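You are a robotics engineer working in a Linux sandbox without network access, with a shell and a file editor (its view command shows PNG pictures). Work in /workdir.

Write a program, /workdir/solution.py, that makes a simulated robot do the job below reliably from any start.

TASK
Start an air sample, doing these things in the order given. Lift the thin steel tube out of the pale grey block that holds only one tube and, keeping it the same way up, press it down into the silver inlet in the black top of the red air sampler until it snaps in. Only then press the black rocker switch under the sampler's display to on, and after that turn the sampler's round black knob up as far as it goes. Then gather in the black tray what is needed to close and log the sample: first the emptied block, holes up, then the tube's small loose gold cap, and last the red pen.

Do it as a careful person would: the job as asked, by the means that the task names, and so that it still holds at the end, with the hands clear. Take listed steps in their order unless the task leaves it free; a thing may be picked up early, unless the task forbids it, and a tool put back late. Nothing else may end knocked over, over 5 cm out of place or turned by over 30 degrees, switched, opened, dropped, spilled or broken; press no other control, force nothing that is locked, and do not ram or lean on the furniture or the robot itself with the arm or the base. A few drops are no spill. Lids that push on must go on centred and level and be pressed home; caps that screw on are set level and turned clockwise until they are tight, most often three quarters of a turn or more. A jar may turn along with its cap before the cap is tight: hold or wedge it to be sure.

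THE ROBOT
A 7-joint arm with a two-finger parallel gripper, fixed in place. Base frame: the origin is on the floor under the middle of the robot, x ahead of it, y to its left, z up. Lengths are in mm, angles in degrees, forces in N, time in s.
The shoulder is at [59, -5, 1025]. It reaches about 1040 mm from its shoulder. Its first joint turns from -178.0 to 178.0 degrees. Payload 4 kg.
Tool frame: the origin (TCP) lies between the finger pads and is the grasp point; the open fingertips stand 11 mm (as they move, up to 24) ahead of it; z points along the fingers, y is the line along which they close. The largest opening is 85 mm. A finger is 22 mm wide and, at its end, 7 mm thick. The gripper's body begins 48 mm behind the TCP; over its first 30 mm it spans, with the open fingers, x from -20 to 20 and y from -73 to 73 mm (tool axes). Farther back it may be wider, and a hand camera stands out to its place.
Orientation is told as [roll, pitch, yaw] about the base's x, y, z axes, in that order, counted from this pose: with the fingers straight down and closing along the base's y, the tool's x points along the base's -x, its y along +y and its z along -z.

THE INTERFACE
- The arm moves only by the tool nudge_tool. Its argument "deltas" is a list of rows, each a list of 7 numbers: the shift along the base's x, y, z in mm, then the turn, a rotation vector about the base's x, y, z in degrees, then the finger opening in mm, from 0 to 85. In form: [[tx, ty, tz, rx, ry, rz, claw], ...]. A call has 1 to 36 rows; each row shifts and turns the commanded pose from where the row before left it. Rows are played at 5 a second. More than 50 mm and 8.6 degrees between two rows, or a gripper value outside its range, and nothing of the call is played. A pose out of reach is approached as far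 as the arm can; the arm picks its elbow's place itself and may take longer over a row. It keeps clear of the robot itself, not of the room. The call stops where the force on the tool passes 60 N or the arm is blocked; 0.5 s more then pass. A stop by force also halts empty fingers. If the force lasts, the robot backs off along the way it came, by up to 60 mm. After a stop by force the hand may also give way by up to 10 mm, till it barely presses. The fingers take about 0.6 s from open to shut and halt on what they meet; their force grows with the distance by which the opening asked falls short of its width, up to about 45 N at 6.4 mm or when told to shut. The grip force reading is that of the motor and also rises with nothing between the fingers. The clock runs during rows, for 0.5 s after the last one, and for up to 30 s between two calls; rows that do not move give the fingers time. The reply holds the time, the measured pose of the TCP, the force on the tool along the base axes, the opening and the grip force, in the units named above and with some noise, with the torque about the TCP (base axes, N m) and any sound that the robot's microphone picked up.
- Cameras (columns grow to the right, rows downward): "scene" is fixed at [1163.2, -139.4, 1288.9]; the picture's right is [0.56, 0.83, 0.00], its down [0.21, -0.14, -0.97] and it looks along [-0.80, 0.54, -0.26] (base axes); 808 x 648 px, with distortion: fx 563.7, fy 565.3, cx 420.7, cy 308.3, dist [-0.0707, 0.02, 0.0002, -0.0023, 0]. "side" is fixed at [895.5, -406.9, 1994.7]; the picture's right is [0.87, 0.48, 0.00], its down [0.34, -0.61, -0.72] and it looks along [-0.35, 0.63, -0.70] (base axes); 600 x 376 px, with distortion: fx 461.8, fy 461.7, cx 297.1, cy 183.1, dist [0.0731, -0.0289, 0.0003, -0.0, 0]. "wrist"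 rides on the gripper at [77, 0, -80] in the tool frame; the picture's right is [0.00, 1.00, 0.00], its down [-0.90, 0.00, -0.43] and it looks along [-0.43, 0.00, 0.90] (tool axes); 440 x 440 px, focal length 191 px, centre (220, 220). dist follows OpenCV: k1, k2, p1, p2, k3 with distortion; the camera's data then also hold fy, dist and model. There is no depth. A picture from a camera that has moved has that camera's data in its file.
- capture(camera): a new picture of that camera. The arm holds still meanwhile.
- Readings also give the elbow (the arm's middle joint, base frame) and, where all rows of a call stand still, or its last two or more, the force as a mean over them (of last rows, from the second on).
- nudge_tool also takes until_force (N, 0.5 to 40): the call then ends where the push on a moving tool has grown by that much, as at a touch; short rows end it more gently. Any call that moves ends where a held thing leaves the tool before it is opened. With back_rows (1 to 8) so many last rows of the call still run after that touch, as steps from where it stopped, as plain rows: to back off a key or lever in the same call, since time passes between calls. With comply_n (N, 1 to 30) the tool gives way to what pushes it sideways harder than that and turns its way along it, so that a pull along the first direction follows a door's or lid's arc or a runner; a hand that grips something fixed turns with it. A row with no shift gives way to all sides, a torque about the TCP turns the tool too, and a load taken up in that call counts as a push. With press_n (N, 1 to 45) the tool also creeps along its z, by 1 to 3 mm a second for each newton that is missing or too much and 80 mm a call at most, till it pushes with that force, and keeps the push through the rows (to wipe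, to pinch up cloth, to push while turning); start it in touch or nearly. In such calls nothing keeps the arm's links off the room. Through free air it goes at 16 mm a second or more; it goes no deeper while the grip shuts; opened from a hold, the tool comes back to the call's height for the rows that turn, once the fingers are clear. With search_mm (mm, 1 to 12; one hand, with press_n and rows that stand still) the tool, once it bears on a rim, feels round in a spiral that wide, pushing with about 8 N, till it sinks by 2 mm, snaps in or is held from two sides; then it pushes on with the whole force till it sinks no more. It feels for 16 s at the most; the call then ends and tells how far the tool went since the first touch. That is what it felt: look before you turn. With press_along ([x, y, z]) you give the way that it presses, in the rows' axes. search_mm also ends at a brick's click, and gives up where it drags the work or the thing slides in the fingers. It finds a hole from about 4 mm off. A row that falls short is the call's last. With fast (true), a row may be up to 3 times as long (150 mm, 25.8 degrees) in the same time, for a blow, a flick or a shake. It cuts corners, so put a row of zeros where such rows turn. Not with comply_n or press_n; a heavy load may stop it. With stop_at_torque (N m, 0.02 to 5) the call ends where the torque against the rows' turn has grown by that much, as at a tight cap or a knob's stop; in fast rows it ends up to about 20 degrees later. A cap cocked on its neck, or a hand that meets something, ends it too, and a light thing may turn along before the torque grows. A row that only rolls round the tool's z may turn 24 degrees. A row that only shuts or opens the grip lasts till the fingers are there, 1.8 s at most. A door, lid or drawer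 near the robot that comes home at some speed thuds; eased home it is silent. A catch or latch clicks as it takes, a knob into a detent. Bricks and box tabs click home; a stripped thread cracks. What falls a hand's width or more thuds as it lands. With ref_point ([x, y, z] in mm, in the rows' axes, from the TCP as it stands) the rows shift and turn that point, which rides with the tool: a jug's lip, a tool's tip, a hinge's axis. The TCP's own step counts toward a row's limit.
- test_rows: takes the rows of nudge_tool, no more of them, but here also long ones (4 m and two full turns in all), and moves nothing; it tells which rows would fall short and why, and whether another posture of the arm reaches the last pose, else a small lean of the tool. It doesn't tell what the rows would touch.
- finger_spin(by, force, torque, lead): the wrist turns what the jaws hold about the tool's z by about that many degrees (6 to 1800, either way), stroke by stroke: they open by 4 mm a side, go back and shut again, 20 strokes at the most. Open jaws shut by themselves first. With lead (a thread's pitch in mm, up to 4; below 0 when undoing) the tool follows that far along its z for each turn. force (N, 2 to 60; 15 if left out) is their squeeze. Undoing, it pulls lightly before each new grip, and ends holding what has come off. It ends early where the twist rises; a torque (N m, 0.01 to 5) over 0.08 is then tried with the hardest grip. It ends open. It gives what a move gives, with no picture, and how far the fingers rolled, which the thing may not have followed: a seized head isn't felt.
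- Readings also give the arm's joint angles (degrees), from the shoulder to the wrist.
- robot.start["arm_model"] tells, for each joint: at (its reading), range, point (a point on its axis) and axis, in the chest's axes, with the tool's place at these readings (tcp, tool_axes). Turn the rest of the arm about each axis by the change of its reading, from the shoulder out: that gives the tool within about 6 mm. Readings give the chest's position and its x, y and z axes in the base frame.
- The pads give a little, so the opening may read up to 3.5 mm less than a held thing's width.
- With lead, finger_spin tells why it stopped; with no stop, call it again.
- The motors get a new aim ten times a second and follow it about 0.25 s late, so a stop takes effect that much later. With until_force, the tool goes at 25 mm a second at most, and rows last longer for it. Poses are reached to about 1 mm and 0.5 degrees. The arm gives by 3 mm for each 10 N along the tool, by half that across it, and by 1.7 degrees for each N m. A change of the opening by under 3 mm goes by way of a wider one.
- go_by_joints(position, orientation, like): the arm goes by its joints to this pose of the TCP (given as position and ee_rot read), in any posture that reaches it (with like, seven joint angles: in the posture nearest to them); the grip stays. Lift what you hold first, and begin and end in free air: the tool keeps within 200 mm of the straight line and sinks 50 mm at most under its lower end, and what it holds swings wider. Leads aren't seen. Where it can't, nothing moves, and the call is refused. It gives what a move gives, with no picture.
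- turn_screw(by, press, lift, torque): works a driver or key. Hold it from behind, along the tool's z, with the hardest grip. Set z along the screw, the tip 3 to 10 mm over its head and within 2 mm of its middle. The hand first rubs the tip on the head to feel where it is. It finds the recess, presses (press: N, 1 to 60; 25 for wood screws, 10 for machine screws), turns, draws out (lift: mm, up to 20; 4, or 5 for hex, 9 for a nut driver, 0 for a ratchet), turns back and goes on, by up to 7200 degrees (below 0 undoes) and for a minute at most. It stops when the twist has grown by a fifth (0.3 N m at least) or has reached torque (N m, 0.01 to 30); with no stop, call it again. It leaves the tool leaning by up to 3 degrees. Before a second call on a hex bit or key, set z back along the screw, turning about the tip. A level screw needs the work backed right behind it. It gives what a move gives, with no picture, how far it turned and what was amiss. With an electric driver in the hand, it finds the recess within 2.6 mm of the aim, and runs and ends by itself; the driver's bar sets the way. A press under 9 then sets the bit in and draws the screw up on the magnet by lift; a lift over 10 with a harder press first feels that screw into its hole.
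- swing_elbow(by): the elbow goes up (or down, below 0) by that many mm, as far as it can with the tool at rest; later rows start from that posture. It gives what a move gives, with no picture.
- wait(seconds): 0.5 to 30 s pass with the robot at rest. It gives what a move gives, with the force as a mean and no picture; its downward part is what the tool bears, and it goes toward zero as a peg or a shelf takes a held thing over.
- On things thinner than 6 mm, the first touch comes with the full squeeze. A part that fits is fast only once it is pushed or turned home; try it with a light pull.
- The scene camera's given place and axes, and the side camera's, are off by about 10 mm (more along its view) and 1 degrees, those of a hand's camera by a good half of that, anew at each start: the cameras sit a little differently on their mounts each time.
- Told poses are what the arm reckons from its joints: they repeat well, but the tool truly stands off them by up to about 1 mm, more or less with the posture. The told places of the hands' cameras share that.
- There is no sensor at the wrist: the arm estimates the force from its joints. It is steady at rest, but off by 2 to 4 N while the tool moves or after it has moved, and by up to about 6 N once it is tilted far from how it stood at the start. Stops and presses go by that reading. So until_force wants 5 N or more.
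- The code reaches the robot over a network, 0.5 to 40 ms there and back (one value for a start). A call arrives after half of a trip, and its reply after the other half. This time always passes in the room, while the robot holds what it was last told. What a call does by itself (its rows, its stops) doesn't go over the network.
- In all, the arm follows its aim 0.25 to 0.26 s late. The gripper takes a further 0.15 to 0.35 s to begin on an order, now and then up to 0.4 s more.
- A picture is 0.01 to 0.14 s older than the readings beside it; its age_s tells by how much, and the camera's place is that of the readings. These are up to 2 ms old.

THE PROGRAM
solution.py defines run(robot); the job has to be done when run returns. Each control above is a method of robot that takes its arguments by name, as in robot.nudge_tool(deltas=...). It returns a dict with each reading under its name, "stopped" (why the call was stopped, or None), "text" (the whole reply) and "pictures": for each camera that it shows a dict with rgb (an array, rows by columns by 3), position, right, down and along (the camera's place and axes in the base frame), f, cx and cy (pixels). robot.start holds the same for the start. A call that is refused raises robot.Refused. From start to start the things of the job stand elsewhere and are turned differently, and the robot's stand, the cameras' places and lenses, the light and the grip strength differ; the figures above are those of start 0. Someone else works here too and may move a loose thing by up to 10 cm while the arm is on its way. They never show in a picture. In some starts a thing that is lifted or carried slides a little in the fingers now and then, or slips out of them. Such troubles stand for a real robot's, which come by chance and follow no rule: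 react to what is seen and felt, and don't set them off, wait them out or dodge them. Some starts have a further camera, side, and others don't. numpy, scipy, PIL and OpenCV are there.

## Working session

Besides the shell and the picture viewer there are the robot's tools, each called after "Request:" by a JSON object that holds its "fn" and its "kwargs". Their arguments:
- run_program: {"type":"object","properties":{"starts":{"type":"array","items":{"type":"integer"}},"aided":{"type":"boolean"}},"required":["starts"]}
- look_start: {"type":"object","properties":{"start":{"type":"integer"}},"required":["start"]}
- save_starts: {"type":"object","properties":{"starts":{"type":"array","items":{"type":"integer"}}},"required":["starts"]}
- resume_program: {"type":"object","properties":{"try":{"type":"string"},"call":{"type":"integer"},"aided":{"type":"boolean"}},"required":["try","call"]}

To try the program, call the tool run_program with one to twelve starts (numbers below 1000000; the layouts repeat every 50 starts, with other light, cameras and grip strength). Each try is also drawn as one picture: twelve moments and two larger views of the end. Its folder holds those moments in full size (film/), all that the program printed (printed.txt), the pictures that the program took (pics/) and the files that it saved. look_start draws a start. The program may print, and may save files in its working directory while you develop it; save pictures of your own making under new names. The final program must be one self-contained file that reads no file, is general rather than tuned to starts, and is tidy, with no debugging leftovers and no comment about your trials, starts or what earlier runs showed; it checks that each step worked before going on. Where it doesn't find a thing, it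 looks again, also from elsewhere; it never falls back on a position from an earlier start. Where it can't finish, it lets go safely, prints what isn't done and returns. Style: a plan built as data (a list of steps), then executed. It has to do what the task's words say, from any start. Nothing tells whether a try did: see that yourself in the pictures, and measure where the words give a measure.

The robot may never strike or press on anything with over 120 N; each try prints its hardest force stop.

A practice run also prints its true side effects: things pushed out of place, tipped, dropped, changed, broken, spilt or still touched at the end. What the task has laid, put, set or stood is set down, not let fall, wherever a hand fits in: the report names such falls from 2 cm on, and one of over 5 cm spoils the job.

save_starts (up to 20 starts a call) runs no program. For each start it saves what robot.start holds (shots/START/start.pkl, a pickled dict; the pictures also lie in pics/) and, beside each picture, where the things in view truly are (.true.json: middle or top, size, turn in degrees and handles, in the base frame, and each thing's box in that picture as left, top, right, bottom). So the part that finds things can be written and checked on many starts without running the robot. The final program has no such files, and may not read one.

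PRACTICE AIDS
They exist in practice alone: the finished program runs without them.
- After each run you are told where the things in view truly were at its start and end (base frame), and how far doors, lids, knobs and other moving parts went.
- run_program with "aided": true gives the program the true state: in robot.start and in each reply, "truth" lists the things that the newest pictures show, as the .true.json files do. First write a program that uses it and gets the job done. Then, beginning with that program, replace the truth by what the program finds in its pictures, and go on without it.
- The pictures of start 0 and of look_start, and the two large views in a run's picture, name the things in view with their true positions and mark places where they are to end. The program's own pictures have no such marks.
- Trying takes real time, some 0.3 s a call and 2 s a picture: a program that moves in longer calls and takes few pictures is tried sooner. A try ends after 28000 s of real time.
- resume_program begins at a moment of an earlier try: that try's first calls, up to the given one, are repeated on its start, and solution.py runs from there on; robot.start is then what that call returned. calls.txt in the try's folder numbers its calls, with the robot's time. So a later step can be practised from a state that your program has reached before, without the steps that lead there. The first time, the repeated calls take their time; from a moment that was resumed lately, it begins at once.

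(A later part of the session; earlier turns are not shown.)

```bash
cd /workdir; cat parts/40_room.py parts/50_arm.py
```

```text
# ---------------------------------------------------------------- keeping clear

SHOULDER = np.array([60.0, 0.0, 1025.0])
UPPER_ARM, FOREARM, HAND = 420.8, 314.3, 309.4
LEGS, FOOT_RADIUS = (80, 200, 320), 90.0

# part: (the thing it belongs to, upright prisms as (x, y, half x, half y, corner radius, bottom, top) in its frame)
SOLIDS = {
    "stand": ("robot", [(60, 0, 60, 60, 60, 700, 1075), (-58, 160, 30, 30, 30, 700, 1500), (-13, 177, 55, 95, 20, 1495, 1570)]),
    "body": ("sampler", [(0, 0, 99.2, 70.5, 24, 98, SAMPLER_HEIGHT)]),
    "knob": ("sampler", [(40, -78, 17, 9, 0, 157, 191)]),
    "rocker": ("sampler", [(-50, -76, 12, 8, 0, 154, 194)]),
    "legs": ("sampler", [(*heading(leg)[:2] * radius, 12, 12, 12, 82 - radius, 106 - radius) for leg in LEGS for radius in (90, 68, 46)]),
    "seated tube": ("sampler", [(0, 0, 6, 6, 6, SAMPLER_HEIGHT, INLET[2] + TUBE_LENGTH)]),
    "tube": ("block", [(HOLES[0], 0, 6, 6, 6, 6, 101)]),
    "standing tube": ("standing tube", [(0, 0, 6, 6, 6, 0, 95)]),
    "lying tube": ("lying tube", [(0, 0, 48, 5, 0, 0, 10)]),
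    "block": ("block", [(0, 0, 65, 21, 0, 0, 30)]),
    "tipped block": ("tipped block", [(0, 0, 65, 15, 0, 0, 42)]),
    "upturned block": ("upturned block", [(0, 0, 65, 21, 0, 0, 30)]),
    "cap": ("cap", [(0, 0, 6.5, 6.5, 6.5, 0, 12)]),
    "pen": ("pen", [(21.6, 0, 71, 6, 0, 0, 10)]),
    "tray": ("tray", [(0, side * 90, 128, 3, 0, 0, 50) for side in (-1, 1)] + [(side * 125, 0, 3, 93, 0, 0, 50) for side in (-1, 1)]),
}
# Above each height over the bench, how far from the robot the room is taken to be free; the last three hold only
# once the sampler has been found.
HEADROOM = [(0, 470), (380, 790), (0, 630), (70, 680), (110, 745)]
# How far to each side of the line from the robot to a thing the bench is taken to be free of other tall things.
ELBOW_ROOM = {"sampler": 300, "tray": 190, "cap": 160, "pen": 160, **dict.fromkeys(BLOCKS, 260), **dict.fromkeys(STRAY_TUBES, 200)}

# A piece of a planned path: tool poses, the fingers' opening, the least clearance, the parts that may be
# touched, and points (tool frame) of what is held.
Stretch = namedtuple("Stretch", "poses opening margin touching load", defaults=(2.0, (), ()))
TRANSIT = 18.0


def box_points(box, spacing):
    """Points along the twelve edges of a box."""
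    lines = [np.linspace(low, high, int(abs(high - low) / spacing) + 2) for low, high in np.transpose(box)]
    points = np.array(list(itertools.product(*lines)))
    return points[(np.isclose(points, box[0]) | np.isclose(points, box[1])).sum(1) >= 2]


def box_of(name):
    x, y, half_x, half_y, _, bottom, top = SOLIDS[name][1][0]
    return np.array([[x - half_x, y - half_y, bottom], [x + half_x, y + half_y, top]])


@functools.lru_cache(maxsize=None)
def hand_spheres(opening):
    """Spheres (x, y, z, radius) in the tool frame that stand for the hand, from the fingertips to the wrist."""
    faces = [face for part in finger_parts(opening)[:4] for face in (*part, part.mean(0))]
    fingers = [[*point, 0] for face in faces for point in outline(face, 10, 0)[:, 0]]
    fittings = [[[-53, -16, -126], [-30, 16, -88]], [[62, -15, -122], [97, 15, -78]], [[30, -45, -170], [78, 45, -142]]]
    camera = [[*point, 3] for box in fittings for point in box_points(box, 22)]
    return np.unique(fingers + camera + [[0, 0, z, 42] for z in range(-105, -290, -23)] + [[0, 0, -HAND, 64]], axis=0)


def elbow_place(wrist, swivel):
    """Where the elbow is for a place of the wrist, swung by an angle from its highest place."""
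    distance = np.linalg.norm(wrist - SHOULDER, axis=-1, keepdims=True)
    out = (wrist - SHOULDER) / distance
    along = (UPPER_ARM ** 2 - FOREARM ** 2 + distance ** 2) / (2 * distance)
    up = unit(Z - out * out[..., 2:])
    aside = up * np.cos(np.radians(swivel)) + np.cross(out, up) * np.sin(np.radians(swivel))
    return SHOULDER + out * along + aside * np.sqrt(np.maximum(UPPER_ARM ** 2 - along ** 2, 1))


def ease(tool):
    """How far within the arm's reach tool poses are: 0 at the limit, 1 with room to spare."""
    wrist = tool.backed(HAND).at
    distance = np.linalg.norm(wrist - SHOULDER, axis=-1)
    straight = np.max([np.sum(unit(wrist - elbow_place(wrist, swivel)) * tool.axes[..., 2], -1) for swivel in (-35, 0, 35)], 0)
    bend = np.degrees(np.arccos(np.clip(straight, -1, 1)))
    return np.minimum(np.min([(726 - distance) / 80, (distance - 255) / 60, (113 - bend) / 25], 0), 1)


class Room:
    """The poses of the things as last seen, and the free space between them."""

    def __init__(self, things=(), absent=("seated tube",)):
        self.things, self.absent = dict(things, robot=np.zeros(4)), absent

    def free_space(self, points):
        """How deep points lie in the space near the robot, on the way to a thing of the job or high above the bench."""
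        xs, ys, heights = np.moveaxis(points - at_height(SHOULDER, BENCH), -1, 0)
        radii = np.hypot(xs, ys)
        depths = [np.minimum(heights - height, radius - radii) for height, radius in HEADROOM[:5 if "sampler" in self.things else 2]]
        for name in self.things.keys() & ELBOW_ROOM:
            line = flat(self.things[name][:3] - SHOULDER)
            along = unit(line)
            reached = np.clip(xs * along[0] + ys * along[1], 0, line @ along - ELBOW_ROOM[name] / 5)
            depths.append(ELBOW_ROOM[name] - np.hypot(xs - reached * along[0], ys - reached * along[1]))
        return np.minimum(np.max(depths, 0), heights)

    def clearance(self, points, radii, touching=()):
        """The least gap between spheres and the room, for each set of them."""
        gaps = self.free_space(points)
        for part, (owner, prisms) in SOLIDS.items():
            if owner not in self.things or part in touching or part in self.absent:
                continue
            inside = local(points, self.things[owner])
            reach = max(np.hypot(x, y) + np.hypot(half_x, half_y) for x, y, half_x, half_y, *_ in prisms) + 30 + radii
            near = (np.hypot(inside[..., 0], inside[..., 1]) < reach) & (inside[..., 2] < max(p[-1] for p in prisms) + 30 + radii)
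            xs, ys, zs = inside[near].T
            for x, y, half_x, half_y, corner, bottom, top in prisms:
                dx, dy = np.abs(xs - x) - half_x + corner, np.abs(ys - y) - half_y + corner
                level = np.hypot(np.maximum(dx, 0), np.maximum(dy, 0)) + np.minimum(np.maximum(dx, dy), 0) - corner
                upright = np.maximum(bottom - zs, zs - top)
                gap = np.hypot(np.maximum(level, 0), np.maximum(upright, 0)) + np.minimum(np.maximum(level, upright), 0)
                gaps[near] = np.minimum(gaps[near], gap)
        return (gaps - radii).min(-1)

    def hand_gaps(self, tool, stretch):
        spheres = hand_spheres(round(stretch.opening))
        if len(stretch.load):
            spheres = np.vstack([spheres, np.column_stack([stretch.load, np.zeros(len(stretch.load))])])
        return self.clearance(tool.carries(spheres[:, :3]), spheres[:, 3], stretch.touching)

    def admits(self, start, stretches):
        """A quick test of a path with the hand alone."""
        paths = []
        for stretch in stretches:
            paths.append(glide([start, *stretch.poses], 20, 8))
            start = stretch.poses[-1]
        return (all(ease(path).min() > 0 for path in paths)
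                and all(roomy(self.hand_gaps(path, stretch), stretch.margin) for path, stretch in zip(paths, stretches)))


def roomy(gaps, margin):
    """Whether a path keeps its margin; it may begin and end closer to things, if it gets clear of them."""
    ramp = 1.5 * np.arange(len(gaps)) - 1
    wanted = np.min([np.full(len(gaps), margin), gaps[0] + ramp, max(gaps[-1], min(margin, 6) + 1) + ramp[::-1]], 0)
    return bool(np.all(gaps >= wanted))


# ---------------------------------------------------------------- the arm

class Chain:
    """The arm's kinematics, to rehearse moves before they are made."""

    def __init__(self, start):
        model, chest = start["arm_model"], np.array(start["chest position"])
        self.rest, self.limits = np.array(model["at"]), np.array(model["range"]) + [3, -3]
        self.pivots, self.hinges = np.array(model["point"]) + chest, unit(model["axis"])
        self.tool = Tool(np.array(model["tcp"]) + chest, Rotation.from_matrix(np.transpose(model["tool_axes"])).as_matrix())
        self.cross = np.cross(np.eye(3), self.hinges[:, None])

    def forward(self, joints):
        """The tool's pose, and the joints' pivots and hinges, for one posture or a stack of them."""
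        angles = np.radians(joints - self.rest)[..., None, None]
        steps = np.eye(3) + np.sin(angles) * self.cross + (1 - np.cos(angles)) * (self.cross @ self.cross)
        links = np.diff(np.vstack([self.pivots, self.tool.at]), axis=0)
        turned = np.stack(list(itertools.accumulate(np.moveaxis(steps, -3, 0), np.matmul)), -3)
        spans = (turned @ links[..., None])[..., 0]
        ends = self.pivots[0] + np.cumsum(spans, -2)
        return Tool(ends[..., -1, :], turned[..., -1, :, :] @ self.tool.axes), ends - spans, (turned @ self.hinges[..., None])[..., 0]

    def follow(self, joints, path, rounds=2):
        """The postures along a stack of tool poses, with the least joint motion, or None where the arm can't follow."""
        postures = []
        for at, axes in zip(*path):
            before = joints
            for _ in range(rounds):
                tool, pivots, hinges = self.forward(joints)
                error = np.r_[(at - tool.at) / 1000, np.cross(tool.axes.T, axes.T).sum(0) / 2]
                jacobian = np.hstack([np.cross(hinges, tool.at - pivots) / 1000, hinges])
                joints = joints + np.degrees(jacobian @ np.linalg.solve(jacobian.T @ jacobian + 1e-5 * np.eye(6), error))
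            beyond = np.maximum(self.limits[:, 0] - joints, joints - self.limits[:, 1])
            nearing = np.abs(joints - self.limits.mean(1)) > np.abs(before - self.limits.mean(1)) + 0.5
            if np.abs(error).max() > 0.004 or np.abs(joints - before).max() > 15 or np.any((beyond > 3) | (beyond > 0) & nearing):
                return None
            postures.append(joints)
        return np.array(postures)

    def postures(self, tool):
        """Postures that put the tool at a pose, those with a high elbow first."""
        def variants(axes):
            first, middle, last = Rotation.from_matrix(axes).as_euler("ZYZ", degrees=True)
            return wrap(np.array([[first, middle, last], [first + 180, -middle, last + 180]]))

        wrist = tool.backed(HAND).at
        for swivel in (0, 20, -20, 40, -40):
            elbow = elbow_place(wrist, swivel)
            upper, fore = unit(elbow - SHOULDER), unit(wrist - elbow)
            hinge = unit(np.cross(upper, fore))
            shoulder = min(variants(np.column_stack([np.cross(hinge, upper), hinge, upper])), key=lambda angles: abs(angles[2]))
            wrists = variants(np.array([np.cross(hinge, fore), hinge, fore]) @ tool.axes @ turn(Z, 180))
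            for angles in sorted(wrists, key=lambda angles: abs(angles[0]) + abs(angles[2])):
                guess = np.r_[shoulder * [1, 1, -1], np.degrees(np.arccos(upper @ fore)), angles * [-1, 1, -1]]
                found = self.follow(guess, Tool(tool.at[None], tool.axes[None]), 4)
                if found is not None and self.allows(found[0]):
                    yield found[0]

    def allows(self, joints):
        return np.all((joints > self.limits[:, 0]) & (joints < self.limits[:, 1]))

    def gaps(self, room, postures, stretch):
        """The clearance of the hand and of the links in each posture."""
        tool, pivots, _ = self.forward(postures)
        shares = np.linspace(0.45, 2, 12)[:, None]
        shoulder, elbow, wrist = (pivots[:, None, joint] for joint in (1, 3, 5))
        links = shoulder + np.minimum(shares, 1) * (elbow - shoulder) + np.maximum(shares - 1, 0) * (wrist - elbow)
        return np.minimum(room.hand_gaps(tool, stretch), room.clearance(links, 55.0))

    def rehearse(self, room, joints, stretches):
        """The posture at the end of a path, or None if the arm can't follow it or comes too close to something."""
        for stretch in stretches:
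            postures = self.follow(joints, glide([self.forward(joints)[0], *stretch.poses], 14, 4))
            if postures is None or not roomy(self.gaps(room, postures, stretch), stretch.margin):
                return None
            joints = postures[-1]
        return joints

    def route(self, room, start, goal, opening, random):
        """Postures through which the joints can go straight from one posture to another, or None."""
        stretch = Stretch((), opening)

        def clear(a, b):
            return roomy(self.gaps(room, np.linspace(a, b, int(np.abs((b - a) * [3, 3, 2, 2, 1, 1, 0.5]).max() / 4) + 2), stretch), TRANSIT)

        if clear(start, goal):
            return [goal]
        trees = [[[start]], [[goal]]]
        for side in [0, 1] * 70:
            branch = trees[side][random.integers(len(trees[side])) * random.integers(2)]
            upright = [0, -18 * np.sign(branch[-1][1]), 0, -5, 0, 0, 0]
            via = branch[-1] + random.normal(upright, [12, 12, 8, 15, 15, 20, 10])
            if not (self.allows(via) and self.gaps(room, via[None], stretch)[0] > TRANSIT and clear(branch[-1], via)):
                continue
            trees[side].append(branch + [via])
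            for other in trees[1 - side][:-4:-1]:
                if clear(via, other[-1]):
                    whole = branch + [via] + other[::-1]
                    return (whole[::-1] if side else whole)[1:]
        return None


class Arm:
    """The robot's arm, with the pose that it was last told and its last readings."""

    def __init__(self, robot, room):
        self.robot, self.room, self.chain = robot, room, Chain(robot.start)
        self.random = np.random.default_rng(0)
        self.opening, self.sounds = 85.0, []
        self.note(robot.start)
        self.told = self.tool

    def note(self, reply):
        self.tool = Tool(np.array(reply["position"], float),
                         Rotation.from_euler("xyz", reply["ee_rot"], degrees=True).as_matrix() @ FINGERS_DOWN)
        self.joints, self.width, self.stopped = np.array(reply["joint angles"], float), reply["width"], reply["stopped"]
        for line in reply["text"].splitlines():
            if line.startswith("heard"):
                self.sounds += re.findall("snap|pop|click", line)

    def rows(self, poses, step, angle):
        path = glide([self.told, *poses], step, angle)
        shifts, spins = np.diff(path.at, axis=0), twist(path.axes[:-1], path.axes[1:])
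        return np.column_stack([shifts, spins, np.full(len(shifts), self.opening)]).tolist()

    def move(self, *poses, step=35, angle=7, **limits):
        """Move through poses. With a limit on force or torque, tell whether that ended the move."""
        rows = self.rows(poses, step, angle)
        for first in range(0, len(rows), 36):
            self.note(self.robot.nudge_tool(deltas=rows[first:first + 36], **limits))
            if self.stopped:
                break
        short = np.linalg.norm(self.tool.at - poses[-1].at) > 12 or np.linalg.norm(twist(self.tool.axes, poses[-1].axes)) > 6
        self.told = self.tool if self.stopped or short else poses[-1]
        if limits and self.stopped and "as was asked" in self.stopped:
            return True
        if self.stopped or short:
            raise Trouble(self.stopped or "the arm fell short of its goal")
        return False

    def grip(self, opening):
        """Open or shut the fingers, and return the width at which they halt."""
        self.opening = float(opening)
        self.note(self.robot.nudge_tool(deltas=[[0, 0, 0, 0, 0, 0, self.opening]] * 2))
        if self.stopped:
            self.told = self.tool
        return self.width

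    def can(self, stretches, joints=None):
        return self.chain.rehearse(self.room, self.joints if joints is None else joints, stretches) is not None

    def in_reach(self, poses):
        rows = self.rows(poses, 1000, 60)
        return len(rows) > 36 or "fall short" not in self.robot.test_rows(deltas=rows)["text"]

    def swing(self, route):
        """Go by the joints through postures, in pieces so short that the way between them is known."""
        for goal in route:
            pieces = int(np.abs(goal - self.joints)[:6].max() / 30) + 1
            for joints in np.linspace(self.joints, goal, pieces + 1)[1:]:
                tool = self.chain.forward(joints)[0]
                angles = Rotation.from_matrix(tool.axes @ FINGERS_DOWN).as_euler("xyz", degrees=True)
                try:
                    self.note(self.robot.go_by_joints(position=tool.at.tolist(), orientation=angles.tolist(), like=joints.tolist()))
                except self.robot.Refused:
                    return False
                self.told = self.tool if self.stopped else tool
                if self.stopped:
                    raise Trouble(self.stopped)
                if np.abs(self.joints - joints).max() > 20:
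                    return False
        return True

    def postures_for(self, room, start, stretches):
        """Postures with the tool at a pose, from which the arm can follow a path."""
        there = Stretch((), stretches[0].opening if stretches else self.opening)
        if room.admits(start, stretches) and room.hand_gaps(start, there) > 8:
            for joints in self.chain.postures(start):
                if self.chain.gaps(room, joints[None], there)[0] > 8 and self.chain.rehearse(room, joints, stretches) is not None:
                    yield joints

    def go(self, start, stretches=()):
        """Take the empty hand to a pose, in a posture from which it can follow a path. Tell whether it got there."""
        transit = Stretch([start], self.opening, TRANSIT)
        if self.room.admits(start, stretches) and self.can([transit, *stretches]) and self.in_reach([start]):
            self.move(start)
            if self.can(stretches):
                return True
        for joints in itertools.islice(self.postures_for(self.room, start, stretches), 3):
            route = self.chain.route(self.room, self.joints, joints, self.opening, self.random)
            if route and self.swing(route) and self.can(stretches):
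                return True
        return False
```

```bash
cd /workdir; cat parts/60_ways.py
```

```text
# ---------------------------------------------------------------- ways to handle the things
#
# A way is a start pose and the stretches that follow it, worked out from the things' poses and a few choices.
# The lists of choices hold the easiest first.

Way = namedtuple("Way", "start stretches")
TUBE_GRIP = 64.0
TUBES = ("tube", "seated tube", *STRAY_TUBES)

# height: of the fingertips above the thing's underside; period: of its symmetry; spots: where along it it may be
# gripped; leans and skews: how far the hand may be turned off it, about a level and an upright axis, since it lines
# up with the fingers; slots: its possible places in the tray, as (x, y, yaw).
Item = namedtuple("Item", "width height period spots openings leans skews slots", defaults=((0,), (0,), ()))
ITEMS = {
    "block": Item(42, 8.0, 180, (0, 25, -25), (62, 51), leans=(0, 12, -12, 22, -22),
                  slots=[(0, 32, 0), (0, -32, 0), (58, 0, 90), (-58, 0, 90)]),
    "tipped block": Item(30, 22.0, 180, (0, 25, -25), (50, 39)),
    "upturned block": Item(42, 15.0, 180, (0, 25, -25), (62, 51)),
    "cap": Item(11, 2.5, 60, (0,), (36, 22), slots=[(x, 0, yaw) for x in (90, -90, 45, -45) for yaw in (30, 0)]),
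    "pen": Item(10, 2.0, 180, (14, -8, 36, -28, 56), (32, 19),
                slots=[(0, y, 0) for y in (38, -38, 55, -55)] + [(x, 0, 90) for x in (15, -15, 60, -60)]),
    "lying tube": Item(TUBE_WIDTH, 0.3, 180, (8, -15, 30), (30, 18), skews=(0, 30, -30, 55, -55),
                       slots=[(0, 0, yaw) for yaw in range(0, 180, 30)]),
}
Grip = namedtuple("Grip", "side tilt lean skew spot opening")


def ranked(cost, *options):
    return sorted(itertools.product(*options), key=lambda choice: cost(*choice))


def outward(point):
    return bearing(point[:3] - SHOULDER)


def stepped_back(tool, back, up):
    return tool.shifted(Z * up - unit(flat(tool.axes[:, 2])) * back)


def fingertips_at(point, azimuth, tilt, opening):
    """The tool with the lowest edge of its fingertips at a point."""
    axes = aim(azimuth, tilt)
    return Tool(point + axes @ [11, 0, -fingertip(opening)], axes)


def pinch(azimuth, tilt, width, height):
    """The tool gripping a low thing that stands at the origin, with its fingertips at a height."""
    return fingertips_at(Z * height + heading(azimuth) * (19 * np.sin(np.radians(tilt)) ** 2 - 11), azimuth, tilt, width)


def on_face(tool, control, sampler):
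    """A tool pose given over a control as if the sampler's face were level, in the base frame."""
    return Tool(FACE @ tool.at + control, FACE @ tool.axes).placed(sampler)


def seating(things, held, at_inlet, rise, lifted):
    """The stretches that take the tube on to the inlet, seat it and leave it; held is the tool's pose on the tube."""
    inlet = place(INLET, things["sampler"])
    seat = held.placed(np.r_[inlet, outward(inlet) + at_inlet])
    above, load = seat.shifted(Z * 35), (np.linspace(0 * Z, Z * TUBE_LENGTH, 6) - held.at) @ held.axes
    via = Tool(at_height(above.at + rise * (lifted[-1].at - above.at), above.at[2] + 10), above.axes)
    return [Stretch([*lifted, via, above], TUBE_WIDTH, 14, TUBES, load),
            Stretch([seat], TUBE_WIDTH, 2, TUBES),
            Stretch([stepped_back(seat, 110, 25)], 40, 2, TUBES)]


def tube_way(things, tilt, at_foot, at_inlet, rise, away):
    """Grip the upright tube from the side, carry it upright and seat it."""
    foot, lift = (things["standing tube"][:3], 15) if "standing tube" in things else (place(TUBE_FOOT, things["block"]), 45)
    held = Tool(Z * TUBE_GRIP, aim(0, tilt)).backed(6)
    grasp = held.placed(np.r_[foot, outward(foot) + at_foot])
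    clear = grasp.shifted(Z * (lift + 10) + heading(bearing(foot - things["sampler"][:3])) * away)
    return Way(stepped_back(grasp, 100, 30), [
        Stretch([grasp], 40, 2, TUBES),
        Stretch([grasp.shifted(Z * lift)], TUBE_WIDTH, 2, TUBES),
        *seating(things, held, at_inlet, rise, [clear, clear.shifted(Z * (60 - lift))])])


TUBE_CHOICES = ranked(lambda tilt, at_foot, at_inlet, rise, away: 2 * abs(tilt - 72) + abs(at_foot) + abs(at_inlet) + 30 * rise + away,
                      (70, 80, 60, 50), (0, 20, -20, 40, -40, 60, -60), (0, 20, -20), (0.5, 0.75, 1, 1.2), (0, 70))


def lying_tube_way(things, tilt, at_inlet, rise, away):
    """Pinch the lying tube from above, raise it with its gold end down and seat it."""
    pose, sampler = things["lying tube"], things["sampler"]
    held = Tool(Z * TUBE_GRIP, aim(0, tilt)).backed(fingertip(TUBE_WIDTH) - 3.2 + 11 * abs(np.cos(np.radians(tilt))))
    grasp = held.turned(Y, 91, 0 * Z).shifted([-TUBE_LENGTH / 2, 0, 5]).placed(pose)
    clear = grasp.shifted(Z * 80 + heading(bearing(pose - sampler)) * away)
    turned = clear.turned(Z, wrap(outward(sampler) + at_inlet - pose[3]), clear.at).shifted(Z * 40)
    return Way(grasp.backed(105), [
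        Stretch([grasp], 26, 0, TUBES),
        Stretch([grasp.shifted(Z * 70)], TUBE_WIDTH, 0, TUBES),
        *seating(things, held, at_inlet, rise, [clear, turned])])


LYING_TUBE_CHOICES = ranked(lambda tilt, at_inlet, rise, away: 3 * abs(tilt - 86) + abs(at_inlet) + 30 * rise + away / 5,
                            (86, 78, 70, 94, 102), (0, 25, -25), (0.6, 1, 1.3), (0, 80))


def nut_way(things, swing, flat_side, tilt, home):
    """Grip the nut of the inlet by two of its flats and walk the sampler round, rocking it onto one foot at a time."""
    sampler, own = things["sampler"], ["body", "seated tube"]
    azimuth, count = sampler[3] + flat_side, int(abs(swing) / 10) + 1
    grasp = fingertips_at(place(INLET - Z * 6, sampler) + heading(azimuth) * 3, azimuth, tilt, NUT_WIDTH)
    held, walk, stride = grasp.within(sampler), [grasp], swing / count

    def pivoted(leg):
        return np.r_[place((heading(leg) - heading(leg + stride)) * FOOT_RADIUS, sampler), sampler[3] + stride]

    for _ in range(count):
        leg = min(LEGS, key=lambda leg: np.linalg.norm(pivoted(leg)[:2] - home[:2]))
        foot = place(heading(leg) * FOOT_RADIUS, sampler)
        rocked = walk[-1].turned(heading(sampler[3] + leg + 90), 2, foot)
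        sampler = pivoted(leg)
        walk += [rocked, rocked.turned(Z, stride, foot), held.placed(sampler)]
    return Way(grasp.shifted(Z * 30).backed(50), [
        Stretch([grasp.shifted(Z * 10), grasp], 36, 2, own),
        Stretch(walk, 36, 2, own),
        Stretch([walk[-1].shifted(Z * 10), walk[-1].shifted(Z * 30).backed(50)], 36, 2, own)])


def nut_choices(sampler, swing, home):
    def cost(part, flat_side, tilt, _):
        return 3 * abs(swing - part) + abs(wrap(sampler[3] + flat_side + part / 2 - outward(sampler))) + abs(tilt - 55)

    return ranked(cost, {np.clip(swing, -most, most) for most in (90, 60, 30, 15)}, range(0, 360, 60), (55, 60, 48), [home])


def rocker_way(things, azimuth, tilt, room):
    """Push the upper end of the rocker in with the shut fingertips."""
    def at_depth(height):
        edge = Y * (7 + 7 * abs(np.cos(np.radians(azimuth))))
        return on_face(fingertips_at(edge + Z * height, azimuth, tilt, 0), ROCKER, things["sampler"])

    return Way(at_depth(24 + room / 2).backed(30 + room / 2), [
        Stretch([at_depth(24)], 0, 4), Stretch([at_depth(9)], 0, 4, ["rocker"]), Stretch([at_depth(24)], 0, 4, ["rocker"])])


ROCKER_CHOICES = ranked(lambda azimuth, tilt, room: abs(azimuth + 90) / 3 + abs(tilt - 30) - room / 4,
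                        range(-195, 16, 15), (15, 30, 45, 55, 63, 70, 75), (80, 10))


def knob_grip(things, azimuth, tilt):
    return on_face(pinch(azimuth, tilt, KNOB_WIDTH, 4.5 + tilt / 22), KNOB, things["sampler"])


def knob_way(things, azimuth, tilt, stroke, room):
    """Reach round the knob and go through one clockwise stroke."""
    arc = [knob_grip(things, azimuth - angle, tilt) for angle in np.linspace(0, stroke, stroke // 5 + 1)]
    out = heading(things["sampler"][3] - 90) * (10 + room / 2)
    return Way(arc[0].backed(45 + room / 4).shifted(out), [Stretch([arc[0].backed(30), arc[0]], 48, 2, ["knob"]), Stretch(arc, 48, 2, ["knob"])])


KNOB_CHOICES = ranked(lambda azimuth, tilt, stroke, room: tilt / 3 - stroke - room / 4,
                      range(-180, 180, 12), (0, 20, 40, 55, 65, 72, 78, 84), (95, 64, 38, 24), (80, 0))


def in_slot(tray, name, slot, end):
    yaw = tray[3] + slot[2] + end
    return np.r_[place([*slot[:2], TRAY_FLOOR], tray) - heading(yaw) * box_of(name)[:, 0].mean(), yaw]


def lies_in(tray, name, pose):
    return np.all(np.abs(local(place(corners_of(box_of(name)), pose), tray)[:, :2]) < TRAY_HALF)


def holding(name, grip):
    """The tool's pose in the frame of a thing that it holds."""
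    return pinch(grip.side, grip.tilt, ITEMS[name].width, ITEMS[name].height).shifted(X * grip.spot)


def pick_way(things, name, grip):
    """Grip a thing from above and lift it."""
    item = ITEMS[name]
    grasp = holding(name, grip).turned(heading(grip.side), grip.lean, Z * 15).turned(Z, grip.skew, X * grip.spot)
    grasp = grasp.shifted(Z * 0.4 * abs(grip.lean)).placed(things[name])
    return Way(grasp.backed(105), [
        Stretch([grasp], grip.opening + 0.6 * abs(grip.skew), min(1.5 - item.height * 0.1, item.height - 0.5)),
        Stretch([grasp.shifted(Z * (72 + abs(grip.lean) / 2))], item.width, 1, [name])])


def grips_for(room, name):
    """The grips for which there is room round a thing."""
    item = ITEMS[name]
    grips = itertools.product(range(0, 360, item.period), (0, 18, 36, 50), item.leans, item.skews, item.spots, item.openings)
    return [grip for grip in itertools.starmap(Grip, grips) if room.admits(*pick_way(room.things, name, grip))]


def awkwardness(name, grip):
    item = ITEMS[name]
    return grip.tilt + 4 * abs(grip.lean) + 2 * abs(grip.skew) + abs(grip.spot - item.spots[0]) + 2 * (item.openings[0] - grip.opening)


def carry_way(things, name, grip, hover, release, pull):
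    """Pick a thing up, carry it low over the bench, bent toward the robot by pull, and let go of it."""
    start, picking = pick_way(things, name, grip)
    held, width = holding(name, grip), ITEMS[name].width
    load, lifted = (box_points(box_of(name), 12) - held.at) @ held.axes, picking[-1].poses[-1]
    via = lifted.shifted((0.3 - pull / 700) * (hover[0].at - lifted.at) - heading(outward(things[name])) * pull)
    return Way(start, [
        *picking,
        Stretch([via, *hover], width, 12, [name], load),
        Stretch([release], width + 14, 3, [name], load + Z @ release.axes * 2),
        Stretch([release.backed(110)], width + 14, 3, [name])])


def gather_way(things, name, grip, slot, end, pull):
    release = holding(name, grip).placed(in_slot(things["tray"], name, slot, end))
    return carry_way(things, name, grip, [release.shifted(Z * 70)], release, pull)


def gather_choices(room, name):
    """The choices for a thing, by how little the hand leans and turns."""
    item, pose, tray = ITEMS[name], room.things[name], room.things["tray"]

    def cost(_, grip, slot, end, pull):
        first, last = pose[3] + grip.side, tray[3] + slot[2] + end + grip.side
        turning = abs(wrap(first - outward(pose))) + abs(wrap(last - outward(tray))) + abs(wrap(last - first))
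        return turning / 8 + awkwardness(name, grip) + pull / 4 + 2 * item.slots.index(slot)

    return ranked(cost, [name], grips_for(room, name), item.slots, range(0, 360, item.period), (0, 70, 140, 210))


def roll_way(things, name, grip, home, spin, pull):
    """Stand the tumbled block on a long edge, past its balance, so that it rolls a quarter turn onto its old place."""
    (_, half, top), yaw = box_of(name)[1], home[3] + spin
    edge = home[:3] - heading(yaw + 90) * top / 2
    level = holding(name, grip).placed(np.r_[edge - heading(yaw + 90) * half, yaw])
    release = level.turned(heading(yaw), -bearing([top / 2, half]) - 11, edge).shifted(Z * (half - 13))
    return carry_way(things, name, grip, [level.shifted(Z * 70), release.shifted(Z * 45)], release, pull)


def roll_choices(room, name, home):
    def cost(_, grip, __, spin, pull):
        return awkwardness(name, grip) + abs(wrap(spin, 180)) + abs(wrap(home[3] + spin - 90 - outward(home))) / 2 + pull / 4

    return ranked(cost, [name], grips_for(room, name), [home], range(0, 360, 20), (0, 100))


def survey_poses(stations):
    return [Tool(at_height(SHOULDER + heading(azimuth) * radius, z), aim(azimuth, tilt)) for azimuth, radius, z, tilt in stations]


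SURVEYS = [survey_poses([(-5, 330, 1280, 32), (35, 330, 1280, 32), (70, 330, 1280, 32),
                         (75, 420, 1280, 58), (40, 420, 1280, 58), (5, 420, 1280, 58)]),
           survey_poses([(-40, 400, 1200, 40), (-5, 400, 1130, 45), (25, 400, 1130, 45), (55, 400, 1130, 45),
                         (85, 430, 1200, 55), (105, 430, 1280, 50)])]


def lookouts(name, pose):
    """Tool poses from which a thing and its surroundings show, from different sides."""
    if name == "sampler":
        height, stations = 200, [(35, 65, 300), (-35, 65, 300), (15, 50, 330), (-15, 50, 330), (50, 70, 260), (-50, 70, 260)]
    elif name == "inlet":
        height, stations = INLET[2], [(25, 55, 110), (-25, 55, 110), (0, 65, 130), (40, 65, 130), (-40, 65, 130)]
    else:
        height, stations = 0, [(25, 35, 230), (-25, 35, 230), (0, 15, 200), (50, 45, 200), (-50, 45, 200), (0, 50, 280)]
    return [Tool(pose[:3] + Z * height, aim(outward(pose) + aside, tilt)).backed(distance) for aside, tilt, distance in stations]
```

```bash
cd /workdir; cat parts/70_job.py
```

```text
# ---------------------------------------------------------------- the job

BENCH_MIDDLE, BENCH_SPAN = np.array([400.0, 220.0, BENCH]), 680
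# The heights of the things on top of which a small thing may come to rest.
PERCHES = {"block": 30.0, "sampler": SAMPLER_HEIGHT}
# Where the tube is tried, in mm along and across the fingers, until it snaps in.
INLET_TRIES = [(0, 0), (-3.5, 0), (3.5, 0), (2, 3.3), (2, -3.3), (-2, 3.3), (-2, -3.3), (7, 0), (-7, 0), (10.5, 0), (-10.5, 0)]


class Job:
    """The steps of the job. Each one checks its own result and raises Trouble if that is not as it should be."""

    def __init__(self, robot):
        self.robot, self.room = robot, Room()
        self.things, self.arm = self.room.things, Arm(robot, self.room)
        self.mount = None
        self.homes = {}  # where things stood before the hand moved them
        self.doubted = {}  # things that have to be found anew, with the place round which to look
        self.load, self.way_back = None, []  # what the hand carries, and the poses that lead back to its place

    # Seeing

    def look(self):
        self.arm.note(self.robot.wait(seconds=0.5))
        picture = self.robot.capture(camera="wrist")["pictures"]["wrist"]
        return View(picture, self.arm.width, np.zeros(6) if self.mount is None else self.mount)

    def views_from(self, poses):
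        return (self.look() for pose in poses if self.arm.go(pose))

    def sight(self, views, name, near, span):
        """Note where the views show a thing, and tell whether they do. Once lifted, it may lie any way up, or on another."""
        guises, places = [name], [(near, span)]
        if name in STRAY_TUBES or name in BLOCKS and "block" in self.homes:
            guises = BLOCKS if name in BLOCKS else STRAY_TUBES
        if name in STRAY_TUBES or name in self.homes.keys() & {"cap", "pen"}:
            places += [(self.things[other][:3] + Z * height, 100) for other, height in PERCHES.items() if other in self.things]
        for (centre, radius), guise in itertools.product(places, guises):
            pose = spot(views, guise, centre, radius, self.things.get("tray"))
            if pose is not None:
                self.forget(*guises)
                self.things[guise] = pose
                return True
        return False

    def forget(self, *names):
        for name in names:
            self.things.pop(name, None)

    def survey(self, names):
        """Look over the whole bench for things, and from further places for those that do not show."""
        views = []
        for poses in SURVEYS:
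            views += self.views_from(poses)
            if len(views) > 2:
                self.mount = calibrate(views) if self.mount is None else self.mount
                names = [name for name in names if not self.sight(views, name, BENCH_MIDDLE, BENCH_SPAN)]
            if not names:
                return views
        raise Trouble("not found: " + ", ".join(names))

    def search(self, name, near):
        """Find a thing anew, round a place or else anywhere on the bench. Return the views of it."""
        views = []
        for view in self.views_from(lookouts(name, near) + lookouts("inlet", self.things["sampler"]) * (name in STRAY_TUBES)):
            views.append(view)
            if len(views) > 1 and self.sight(views[-3:], name, near, 160):
                return views
        return self.survey([name])

    def doubt(self, *names):
        self.doubted.update({name: self.things[name] for name in names})

    def settle_doubts(self):
        """Find the things again that may no longer be where they were."""
        for name, near in list(self.doubted.items()):
            if name != "tube":
                self.search(name, near)
            elif not self.tube_in_block(self.search("block", self.things["block"])):
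                self.search("standing tube", near)
                self.room.absent = ["tube", "seated tube"]
            del self.doubted[name]

    def tube_in_block(self, views):
        return tube_contrast(views, place(TUBE_FOOT, self.things["block"])) > 0.15

    def snapped(self):
        """Whether the tube has been heard to snap in, and not to pop out since."""
        return [sound for sound in self.arm.sounds if sound in ("snap", "pop")][-1:] == ["snap"]

    def shows(self, view, name, span):
        """Whether a close view shows a thing within span of where it should be; its pose is then renewed."""
        last = self.things[name]
        for shape in ("cap", "glaring cap") if name == "cap" else [name]:
            pose = spot([view], shape, last, span, self.things["tray"])
            if pose is None or np.linalg.norm(pose[:2] - last[:2]) > 1.5 * span:
                continue
            pose[3] = last[3] + wrap(pose[3] - last[3], SHAPES[name].period)
            if abs(pose[3] - last[3]) <= 30 and (name != "pen" or nib_evidence([view], pose) > -0.4):
                self.things[name] = pose
                return True
        return False

    def confirm(self, name, span=12):
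        """Look whether a thing is still where it was, and return the view."""
        view = self.look()
        if not self.shows(view, name, span):
            self.doubt(name)
            raise Trouble(f"the {name} is not where it was")
        return view

    def confirm_face(self):
        last = self.things["sampler"]
        pose, share, matched = fit([self.look()], SHAPES["face"], last, level_known=False)
        if share < SHAPES["face"].share or matched < 7 or np.abs(pose - last).max() > 8:
            self.doubt("sampler")
            raise Trouble("the sampler is not where it was")
        self.things["sampler"] = pose

    def measure_inlet(self):
        views, sampler = [], self.things["sampler"]
        for view in self.views_from(lookouts("inlet", sampler)):
            views.append(view)
            inlet = spot(views, "inlet", sampler, 14) if len(views) > 1 else None
            if inlet is not None:
                self.things["sampler"] = np.r_[inlet[:3], sampler[3]]
                return
        self.doubt("sampler")
        raise Trouble("the inlet is not where it was")

    # Handling

    def approach(self, name, way_of, choices):
        """Go to the start of the first way to a thing that is open, and return its choice."""
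        for choice in choices:
            way = way_of(self.things, *choice)
            if self.arm.go(*way):
                self.arm.grip(way.stretches[0].opening)
                return choice
        self.doubt(name)
        raise Trouble(f"no way to the {name} is open to the arm")

    def stretches(self, way_of, choice):
        """The poses of each stretch of a way, for the things as they have just been seen."""
        stretches = way_of(self.things, *choice).stretches
        if not self.arm.can(stretches):
            raise Trouble("the way is no longer open")
        return [stretch.poses for stretch in stretches]

    def reach_in(self, name, poses):
        if self.arm.move(*poses, step=5, until_force=9):
            self.doubt(name)
            raise Trouble("the hand met something")
        if name == "lying tube":  # so thin that the fingertips have to rest on the surface
            self.arm.grip(12)
            self.arm.move(poses[-1].shifted(-Z * 6), step=1, until_force=5)

    def seize(self, name, width, opening=0):
        if abs(self.arm.grip(opening) - width) > 4.5:
            self.doubt(name)
            raise Trouble(f"the fingers halted at {self.arm.width:.0f} mm, not at {width:.0f}")

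    def carry(self, name, lift, onward):
        """Lift what the hand holds and take it through further poses, noting the way back."""
        self.load = name
        for poses, step in ((lift, 10), (onward, 30)):
            self.way_back[:0] = [*poses[-2::-1], self.arm.told]
            self.arm.move(*poses, step=step)
            if self.arm.width < 2:
                raise Trouble(f"the {name} slipped out")
        self.way_back.insert(0, self.arm.told)

    def release(self):
        self.load, self.way_back = None, []
        self.arm.grip(self.arm.width + 14)

    def lower(self, pose):
        """Lower what the hand holds, and tell whether it has come to rest."""
        return self.arm.move(pose.shifted(-Z * 20), step=2.5, until_force=6)

    def let_go(self):
        """Put back what the hand holds, open it and draw it away."""
        arm = self.arm
        if self.load and not (self.load in TUBES and self.snapped()):
            held, (*back, grasp) = arm.grip(0) > 2, self.way_back
            self.doubted[self.load] = np.r_[at_height((grasp if held else arm.tool).at, BENCH), 0]
            if held and not arm.move(*back, grasp.shifted(Z * 35), step=25, until_force=15):
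                self.lower(grasp)
        if self.load or arm.opening < arm.width - 1:
            self.release()
        for away in (arm.told.backed(70), arm.told.backed(30), arm.told.shifted(Z * 60)):
            if self.room.hand_gaps(arm.told, Stretch((), arm.opening)) < TRANSIT and arm.can([Stretch([away], arm.opening, 0)]):
                arm.move(away, step=12)

    def fetch(self, name, way_of, choices):
        """Pick a thing up and carry it. Return the choice that was taken, the pose of release and the way out."""
        choice = self.approach(name, way_of, choices)
        self.confirm(name)
        grasp, lift, onward, (release,), leave = self.stretches(way_of, choice)
        self.reach_in(name, grasp)
        if name not in ("cap", "lying tube"):
            self.confirm(name, 6)
        self.seize(name, ITEMS[name].width)
        self.homes.setdefault(name, self.things[name])
        self.carry(name, lift, onward)
        return choice, release, leave

    def fetch_tube(self):
        """Take the tube from its block, or from where it has fallen, to the inlet. Return the seat and the way out."""
        name = next(name for name in (*STRAY_TUBES, "block") if name in self.things)
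        way_of, choices = (lying_tube_way, LYING_TUBE_CHOICES) if name == "lying tube" else (tube_way, TUBE_CHOICES)
        choice = self.approach(name, way_of, choices)
        view = self.confirm(name)
        if name == "block" and not self.tube_in_block([view]):
            self.doubted["tube"] = self.things["block"]
            raise Trouble("the tube is not in the block")
        grasp, lift, onward, (seat,), leave = self.stretches(way_of, choice)
        self.reach_in(name, grasp)
        self.look()
        self.seize(name, TUBE_WIDTH)
        self.carry("tube" if name == "block" else name, lift, onward)
        self.look()
        return seat, leave

    def press_in(self, seat, leave):
        """Press the held tube down, at places round the inlet's middle, until it snaps in; then leave it."""
        arm = self.arm
        for along, across in INLET_TRIES:
            offset = unit(flat(seat.axes[:, 2])) * along + seat.axes[:, 1] * across
            over = Tool(at_height(seat.at + offset, min(arm.told.at[2] + 12, seat.at[2] + 25)), seat.axes)
            if not self.snapped():
                arm.move(Tool(at_height(arm.told.at, over.at[2]), seat.axes), over)
                arm.move(seat.shifted(offset - Z * 14), step=1.5, until_force=7)
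        if not self.snapped():
            raise Trouble("the tube did not snap in")
        self.release()
        arm.move(*leave, step=15)

    def in_tray(self, name):
        return name in self.things and lies_in(self.things["tray"], name, self.things[name])

    def lay_in_tray(self, name, choices):
        arm = self.arm
        gathered = ["tray", *filter(self.in_tray, ITEMS)]
        choice, release, leave = self.fetch(name, gather_way, choices)
        if arm.move(release.shifted(Z * 24), step=5, until_force=8):
            self.doubt(*gathered)
            raise Trouble(f"the {name} met something above the tray")
        if not self.lower(release):
            raise Trouble(f"the {name} found nothing to rest on")
        self.release()
        self.things[name] = in_slot(self.things["tray"], name, *choice[2:4])
        arm.move(*leave, step=15)
        view = self.look()
        _, share, matched = fit([view], SHAPES["tray"], self.things["tray"])
        note("tray", name, share, matched)
        if share < 0.5 or matched < 10:
            self.doubt(*gathered)
        if not self.shows(view, name, 25):
            self.doubt(name)
        self.settle_doubts()
        if not self.in_tray(name):
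            raise Trouble(f"the {name} is not in the tray")

    def would_open(self, name, pose, absent, way_of, choices):
        """Whether one of the ways would be open with a thing at another pose."""
        room = Room({**self.things, name: pose}, absent)
        return any(True for choice in choices for _ in self.arm.postures_for(room, *way_of(room.things, *choice)))

    def shift_tube(self):
        """If the tube can't be raised to the inlet as it lies, lay it in the tray, turned so that it can."""
        name = "lying tube"

        def raisable(pose):
            return self.would_open(name, pose, self.room.absent, lying_tube_way, LYING_TUBE_CHOICES)

        if name in self.things and not raisable(self.things[name]):
            places = [slot for slot in itertools.product(ITEMS[name].slots, (0, 180)) if raisable(in_slot(self.things["tray"], name, *slot))]
            self.lay_in_tray(name, [choice for choice in gather_choices(self.room, name) if choice[2:4] in places])

    def right_block(self):
        """If the block has tumbled, roll it a quarter turn at a time until its holes are up."""
        for name in ("upturned block", "tipped block"):
            if name in self.things:
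                _, release, leave = self.fetch(name, roll_way, roll_choices(self.room, name, self.homes["block"]))
                self.arm.move(release, step=3, until_force=6)
                self.doubted["block"] = self.homes["block"]
                self.release()
                self.arm.move(*leave, step=8)
                self.settle_doubts()
        if "block" not in self.things:
            raise Trouble("the block does not lie holes up")

    def workable(self, swing):
        """Whether rocker and knob would be within reach with the sampler turned by an angle."""
        needs = [(rocker_way, [choice for choice in ROCKER_CHOICES if choice[2] == 10]),
                 (knob_way, [choice for choice in KNOB_CHOICES if choice[2:] == (38, 0)])]
        return all(self.would_open("sampler", self.things["sampler"] + [0, 0, 0, swing], (), *need) for need in needs)

    def turn_sampler(self, yaw):
        """Turn the sampler on the spot, by the nut of its inlet."""
        arm = self.arm
        for _ in range(6):
            self.search("sampler", self.things["sampler"])
            swing = wrap(yaw - self.things["sampler"][3])
            if abs(swing) < 10:
                return
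            choice = self.approach("sampler", nut_way, nut_choices(self.things["sampler"], swing, self.homes["sampler"]))
            (over, grasp), walk, leave = self.stretches(nut_way, choice)
            self.reach_in("sampler", [over])
            arm.move(grasp.shifted(-Z * 7), step=1.5, until_force=6)
            level = Z * (arm.tool.at[2] + 0.7 - grasp.at[2])
            arm.move(grasp.shifted(level))
            self.seize("sampler", NUT_WIDTH, NUT_WIDTH - 7.5)
            self.things["sampler"] = self.things["sampler"] + [0, 0, 0, choice[0]]
            arm.move(*[pose.shifted(level) for pose in walk], step=3, angle=2.5)
            arm.grip(36)
            arm.move(*leave, step=10)
        raise Trouble("the sampler does not turn")

    # The steps

    def find_things(self):
        tool = self.arm.told
        if self.mount is None:
            self.arm.move(Tool(at_height(SHOULDER + heading(outward(tool.at)) * 310, 1140), tool.axes))
        self.survey([name for name in ("sampler", "tray", "block", "cap", "pen") if name not in self.things])
        self.homes["sampler"] = self.things["sampler"]
        self.arm.grip(40)

    def expose_controls(self):
        swings = (swing for swing in sorted(range(-120, 121, 12), key=abs) if self.workable(swing - 6) and self.workable(swing + 6))
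        swing = next(swings, None)
        if swing is None:
            raise Trouble("the sampler's controls are out of reach")
        if swing:
            self.turn_sampler(self.things["sampler"][3] + swing + 15 * np.sign(swing))

    def seat_tube(self):
        arm = self.arm
        if not self.snapped():
            self.shift_tube()
            self.measure_inlet()
            self.press_in(*self.fetch_tube())
        self.room.absent = ["tube"]
        self.forget(*STRAY_TUBES)
        sampler = self.things["sampler"]
        views = itertools.chain([self.look()], self.views_from(lookouts("inlet", sampler)))
        if not self.snapped() or not any(tube_contrast([view], place(INLET, sampler)) > 0.15 for view in views):
            arm.sounds.clear()
            self.doubted["tube"] = sampler
            raise Trouble("the tube does not stand in the inlet")

    def switch_on(self):
        arm = self.arm
        choice = self.approach("sampler", rocker_way, ROCKER_CHOICES)
        self.confirm_face()
        start, ((near,), (pressed,), _) = arm.told, self.stretches(rocker_way, choice)
        self.reach_in("sampler", [near])
        arm.sounds.clear()
        for depth in (0, 1.5, 3, 4.5):
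            if arm.move(pressed.shifted(unit(pressed.at - near.at) * depth), step=1.5, until_force=9) or "click" in arm.sounds:
                break
        arm.move(near, start, step=12)
        if "click" not in arm.sounds:
            raise Trouble("the switch did not click")

    def turn_knob(self):
        arm = self.arm
        choice = self.approach("sampler", knob_way, KNOB_CHOICES)
        self.confirm_face()
        start, (azimuth, tilt, stroke, _) = arm.told, choice
        way_in, _ = self.stretches(knob_way, choice)
        self.reach_in("sampler", way_in)
        expected = -np.inf
        for _ in range(14):
            pointer = pointer_angle(self.look(), self.things["sampler"])
            note("pointer", pointer, expected)
            if pointer is None:
                raise Trouble("the knob's pointer does not show")
            if KNOB_TRAVEL - 8 < pointer < expected - 5:
                arm.move(*way_in[-2::-1], start, step=12)
                return
            angle = min(stroke, max(KNOB_TRAVEL - pointer, 0) + 12)
            arc = [knob_grip(self.things, azimuth - part, tilt) for part in np.linspace(0, angle, int(angle / 5) + 2)]
            self.seize("sampler", KNOB_WIDTH, KNOB_WIDTH - 3)
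            arm.move(*arc[1:], angle=5.1)
            arm.grip(48)
            arm.move(*arc[-2::-1], angle=5.1)
            expected = pointer + angle
        raise Trouble("the knob did not reach its stop")

    def restore_sampler(self):
        if abs(wrap(self.things["sampler"][3] - self.homes["sampler"][3])) > 10:
            self.turn_sampler(self.homes["sampler"][3])

    def gather(self, name):
        self.right_block()
        self.lay_in_tray(name, gather_choices(self.room, name))

    def withdraw(self):
        if not any(self.arm.go(pose) for pose in SURVEYS[0][:3]):
            raise Trouble("no way is open to the arm")


Step = namedtuple("Step", "title action arguments", defaults=[()])
ATTEMPTS = 8
PLAN = [
    Step("find the things", Job.find_things),
    Step("bring the sampler's controls within reach", Job.expose_controls),
    Step("press the tube into the inlet", Job.seat_tube),
    Step("press the switch to on", Job.switch_on),
    Step("turn the knob up", Job.turn_knob),
    Step("turn the sampler back as it stood", Job.restore_sampler),
    Step("put the block in the tray", Job.gather, ["block"]),
    Step("put the cap in the tray", Job.gather, ["cap"]),
    Step("put the pen in the tray", Job.gather, ["pen"]),
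    Step("take the hand clear", Job.withdraw),
]


def perform(job, step):
    """Do a step, letting go and starting it anew after any trouble. Tell whether it got done."""
    for _ in range(ATTEMPTS):
        try:
            job.settle_doubts()
            step.action(job, *step.arguments)
            return True
        except (Trouble, job.robot.Refused) as trouble:
            print(f"{step.title}: {trouble}")
        for _ in range(3):
            try:
                job.let_go()
                break
            except (Trouble, job.robot.Refused) as trouble:
                print(f"letting go: {trouble}")
    return False


def run(robot):
    job = Job(robot)
    for number, step in enumerate(PLAN):
        if not perform(job, step):
            print("Not done: " + "; ".join(left.title for left in PLAN[number:]))
            return
    print("The job is done.")
```

```bash
cd /workdir; cat dev/devtail.py dev/x2.py dev/r.py dev/tr.sh dev/mk.sh dev/ed.py
```

```text
# ---- development only
import pickle, time as _time, traceback
_run = run
class _Recorder:
    def __init__(s, robot):
        s.r = robot; s.start = robot.start; s.Refused = robot.Refused; s.calls = []; s.f = open('trace.txt', 'w'); s.pics = 0
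    def __getattr__(s, name):
        def call(**k):
            try: rep = getattr(s.r, name)(**k)
            except s.Refused as e:
                s.calls.append((name, k, str(e))); s.f.write(f'{len(s.calls)} {name} REFUSED {e}\n'); raise
            s.calls.append((name, k, dict(rep)))
            if name == 'capture': s.f.write(f'{len(s.calls)} picture {s.pics}\n'); s.pics += 1
            elif name == 'test_rows':
                if 'fall short' in rep['text']: s.f.write(f'{len(s.calls)} test_rows {rep["text"][:200]!r}\n')
            elif name != 'wait':
                h = [l for l in rep['text'].splitlines() if l.startswith('heard')]
                s.f.write(f'{len(s.calls)} {name[:5]} {len(k.get("deltas", []))} t={rep["t"]} p={rep["position"]} F={rep["ft_force"]} T={rep["torque"]} w={rep["width"]} q={np.round(rep["joint angles"]).astype(int).tolist()} {h or ""} {(rep["stopped"] or "")[:110]}\n')
            return rep
        return call
def run(robot):
    rec = _Recorder(robot)
    global print, perform, note
    def note(*a): rec.f.write('... ' + ' '.join(str(round(x, 2)) if isinstance(x, float) else str(x) for x in a) + '\n')
    _print, _perform, _approach = print, perform, Job.approach
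    def print(*a): rec.f.write('>>> ' + ' '.join(map(str, a)) + '\n'); _print(*a)
    def perform(job, step):
        rec.f.write(f'== {step.title}\n'); ok = _perform(job, step)
        rec.f.write('   ' + ' '.join(f'{k}={np.round(v, 1).tolist()}' for k, v in job.things.items() if k != 'robot') + '\n'); return ok
    def approach(job, name, way_of, choices):
        c = _approach(job, name, way_of, choices); rec.f.write(f'-- {way_of.__name__} {c}\n'); return c
    Job.approach = approach
    try: _run(rec)
    except Exception: print(traceback.format_exc()[-900:])
    finally:
        rec.f.close(); pickle.dump((dict(rec.start), rec.calls), open('calls.pkl', 'wb')); print, perform, Job.approach = _print, _perform, _approach


# deliberate drops: each kind of thing is let fall once, at a random point and tilt
_carry = Job.carry
def _dropping(job, name, lift, onward):
    rng = job.__dict__.setdefault("rng", np.random.default_rng(int(1000 * abs(sum(job.things["tray"][:2]))) % 99991))
    done = job.__dict__.setdefault("dropped", set())
    if name in done or name not in DROPS: return _carry(job, name, lift, onward)
    done.add(name); arm = job.arm
    job.load = name; job.way_back = [arm.told]
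    arm.move(*lift, step=10)
    path = glide([arm.told, *onward], 30, 7); k = rng.integers(1, max(2, int(len(path.at) * 0.7)))
    poses = [Tool(a, b) for a, b in zip(path.at[1:k + 1], path.axes[1:k + 1])]
    last = poses[-1].turned(heading(rng.uniform(0, 360)), DROPS[name] * rng.uniform(0.4, 1), poses[-1].at)
    if arm.can([Stretch([*poses, last], arm.width, 5, [name])]): poses.append(last)
    arm.move(*poses); arm.grip(arm.width + 20); arm.grip(0)
    raise Trouble("DROPPED ON PURPOSE")
Job.carry = _dropping
DROPS = {"tube": 25, "block": 50, "cap": 50, "pen": 30}
exec(open('/workdir/dev/lib.py').read())
def run_views(run):
    start,calls=pickle.load(open(f'/workdir/runs/{run}/calls.pkl','rb'))
    def views(mount):
        out=[]
        for i,(n,k,r) in enumerate(calls):
            if n=='wait': w=r['width']
            if n=='capture': out.append(View(r['pictures']['wrist'],w,mount)); out[-1].call=i+1
        return out
    import os
    f=f'/workdir/runs/{run}/mount.npy'
    if not os.path.exists(f): np.save(f,calibrate(views(np.zeros(6))[:6]))
    return views(np.load(f))
def show(V,ks,cols=4,s=1,g=0.7,overlay=None,crop=None):
    ims=[]
    for k in ks:
        im=bgr(V[k],g,s)
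        for name,pose in (overlay or []): dots(im,V[k].project(place(SHAPES[name].edges[:,0],np.array(pose,float))),(0,255,0),s,1)
        if crop: im=im[int(crop[1]*s):int(crop[3]*s),int(crop[0]*s):int(crop[2]*s)]
        ims.append(im)
    mont(ims,cols,'/workdir/dev/a.png',labels=list(ks))
#!/bin/bash
# compact trace: tr.sh RUN [from-pattern] [lines]
sed -E 's/ T=\[[^]]*\]//; s/ q=\[[^]]*\]//; s/, /,/g; s/ +$//' /workdir/runs/$1/trace.txt | grep -v " go_by .*w=[0-9.]*$" | grep -A${3:-1000} -m1 -- "${2:-==}" | cut -c1-190
#!/bin/bash
# mk.sh script run [step title]: parts + recorder + script, with MOUNT and THINGS (as before that step) of the run
cd /workdir; cat parts/[0-9]*.py dev/devtail.py > solution.py; echo "_run2 = run" >> solution.py; cat $1 >> solution.py
python3 - "$2" "${3:-zzz}" >> solution.py <<'P'
import sys,re
exec(open('/workdir/dev/r.py').read())
run,title=sys.argv[1:3]
run_views(run); print('\nMOUNT =',np.load(f'/workdir/runs/{run}/mount.npy').tolist())
last=''
for l in open(f'/workdir/runs/{run}/trace.txt'):
    if l.startswith('== '+title): break
    if l.startswith('   '): last=l
print('THINGS = {'+', '.join(f'"{k.strip()}": np.array({v})' for k,v in re.findall(r'([a-z ]+)=(\[[^]]*\])',last))+'}')
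P
def sub(path, old, new):
    path='/workdir/parts/'+path; s=open(path).read(); assert s.count(old)==1,(path,old[:60],s.count(old)); open(path,'w').write(s.replace(old,new))
def between(path, a, b, new):
    path='/workdir/parts/'+path; s=open(path).read(); i=s.index(a); j=s.index(b,i+1) if b else len(s); open(path,'w').write(s[:i]+new+s[j:])
```

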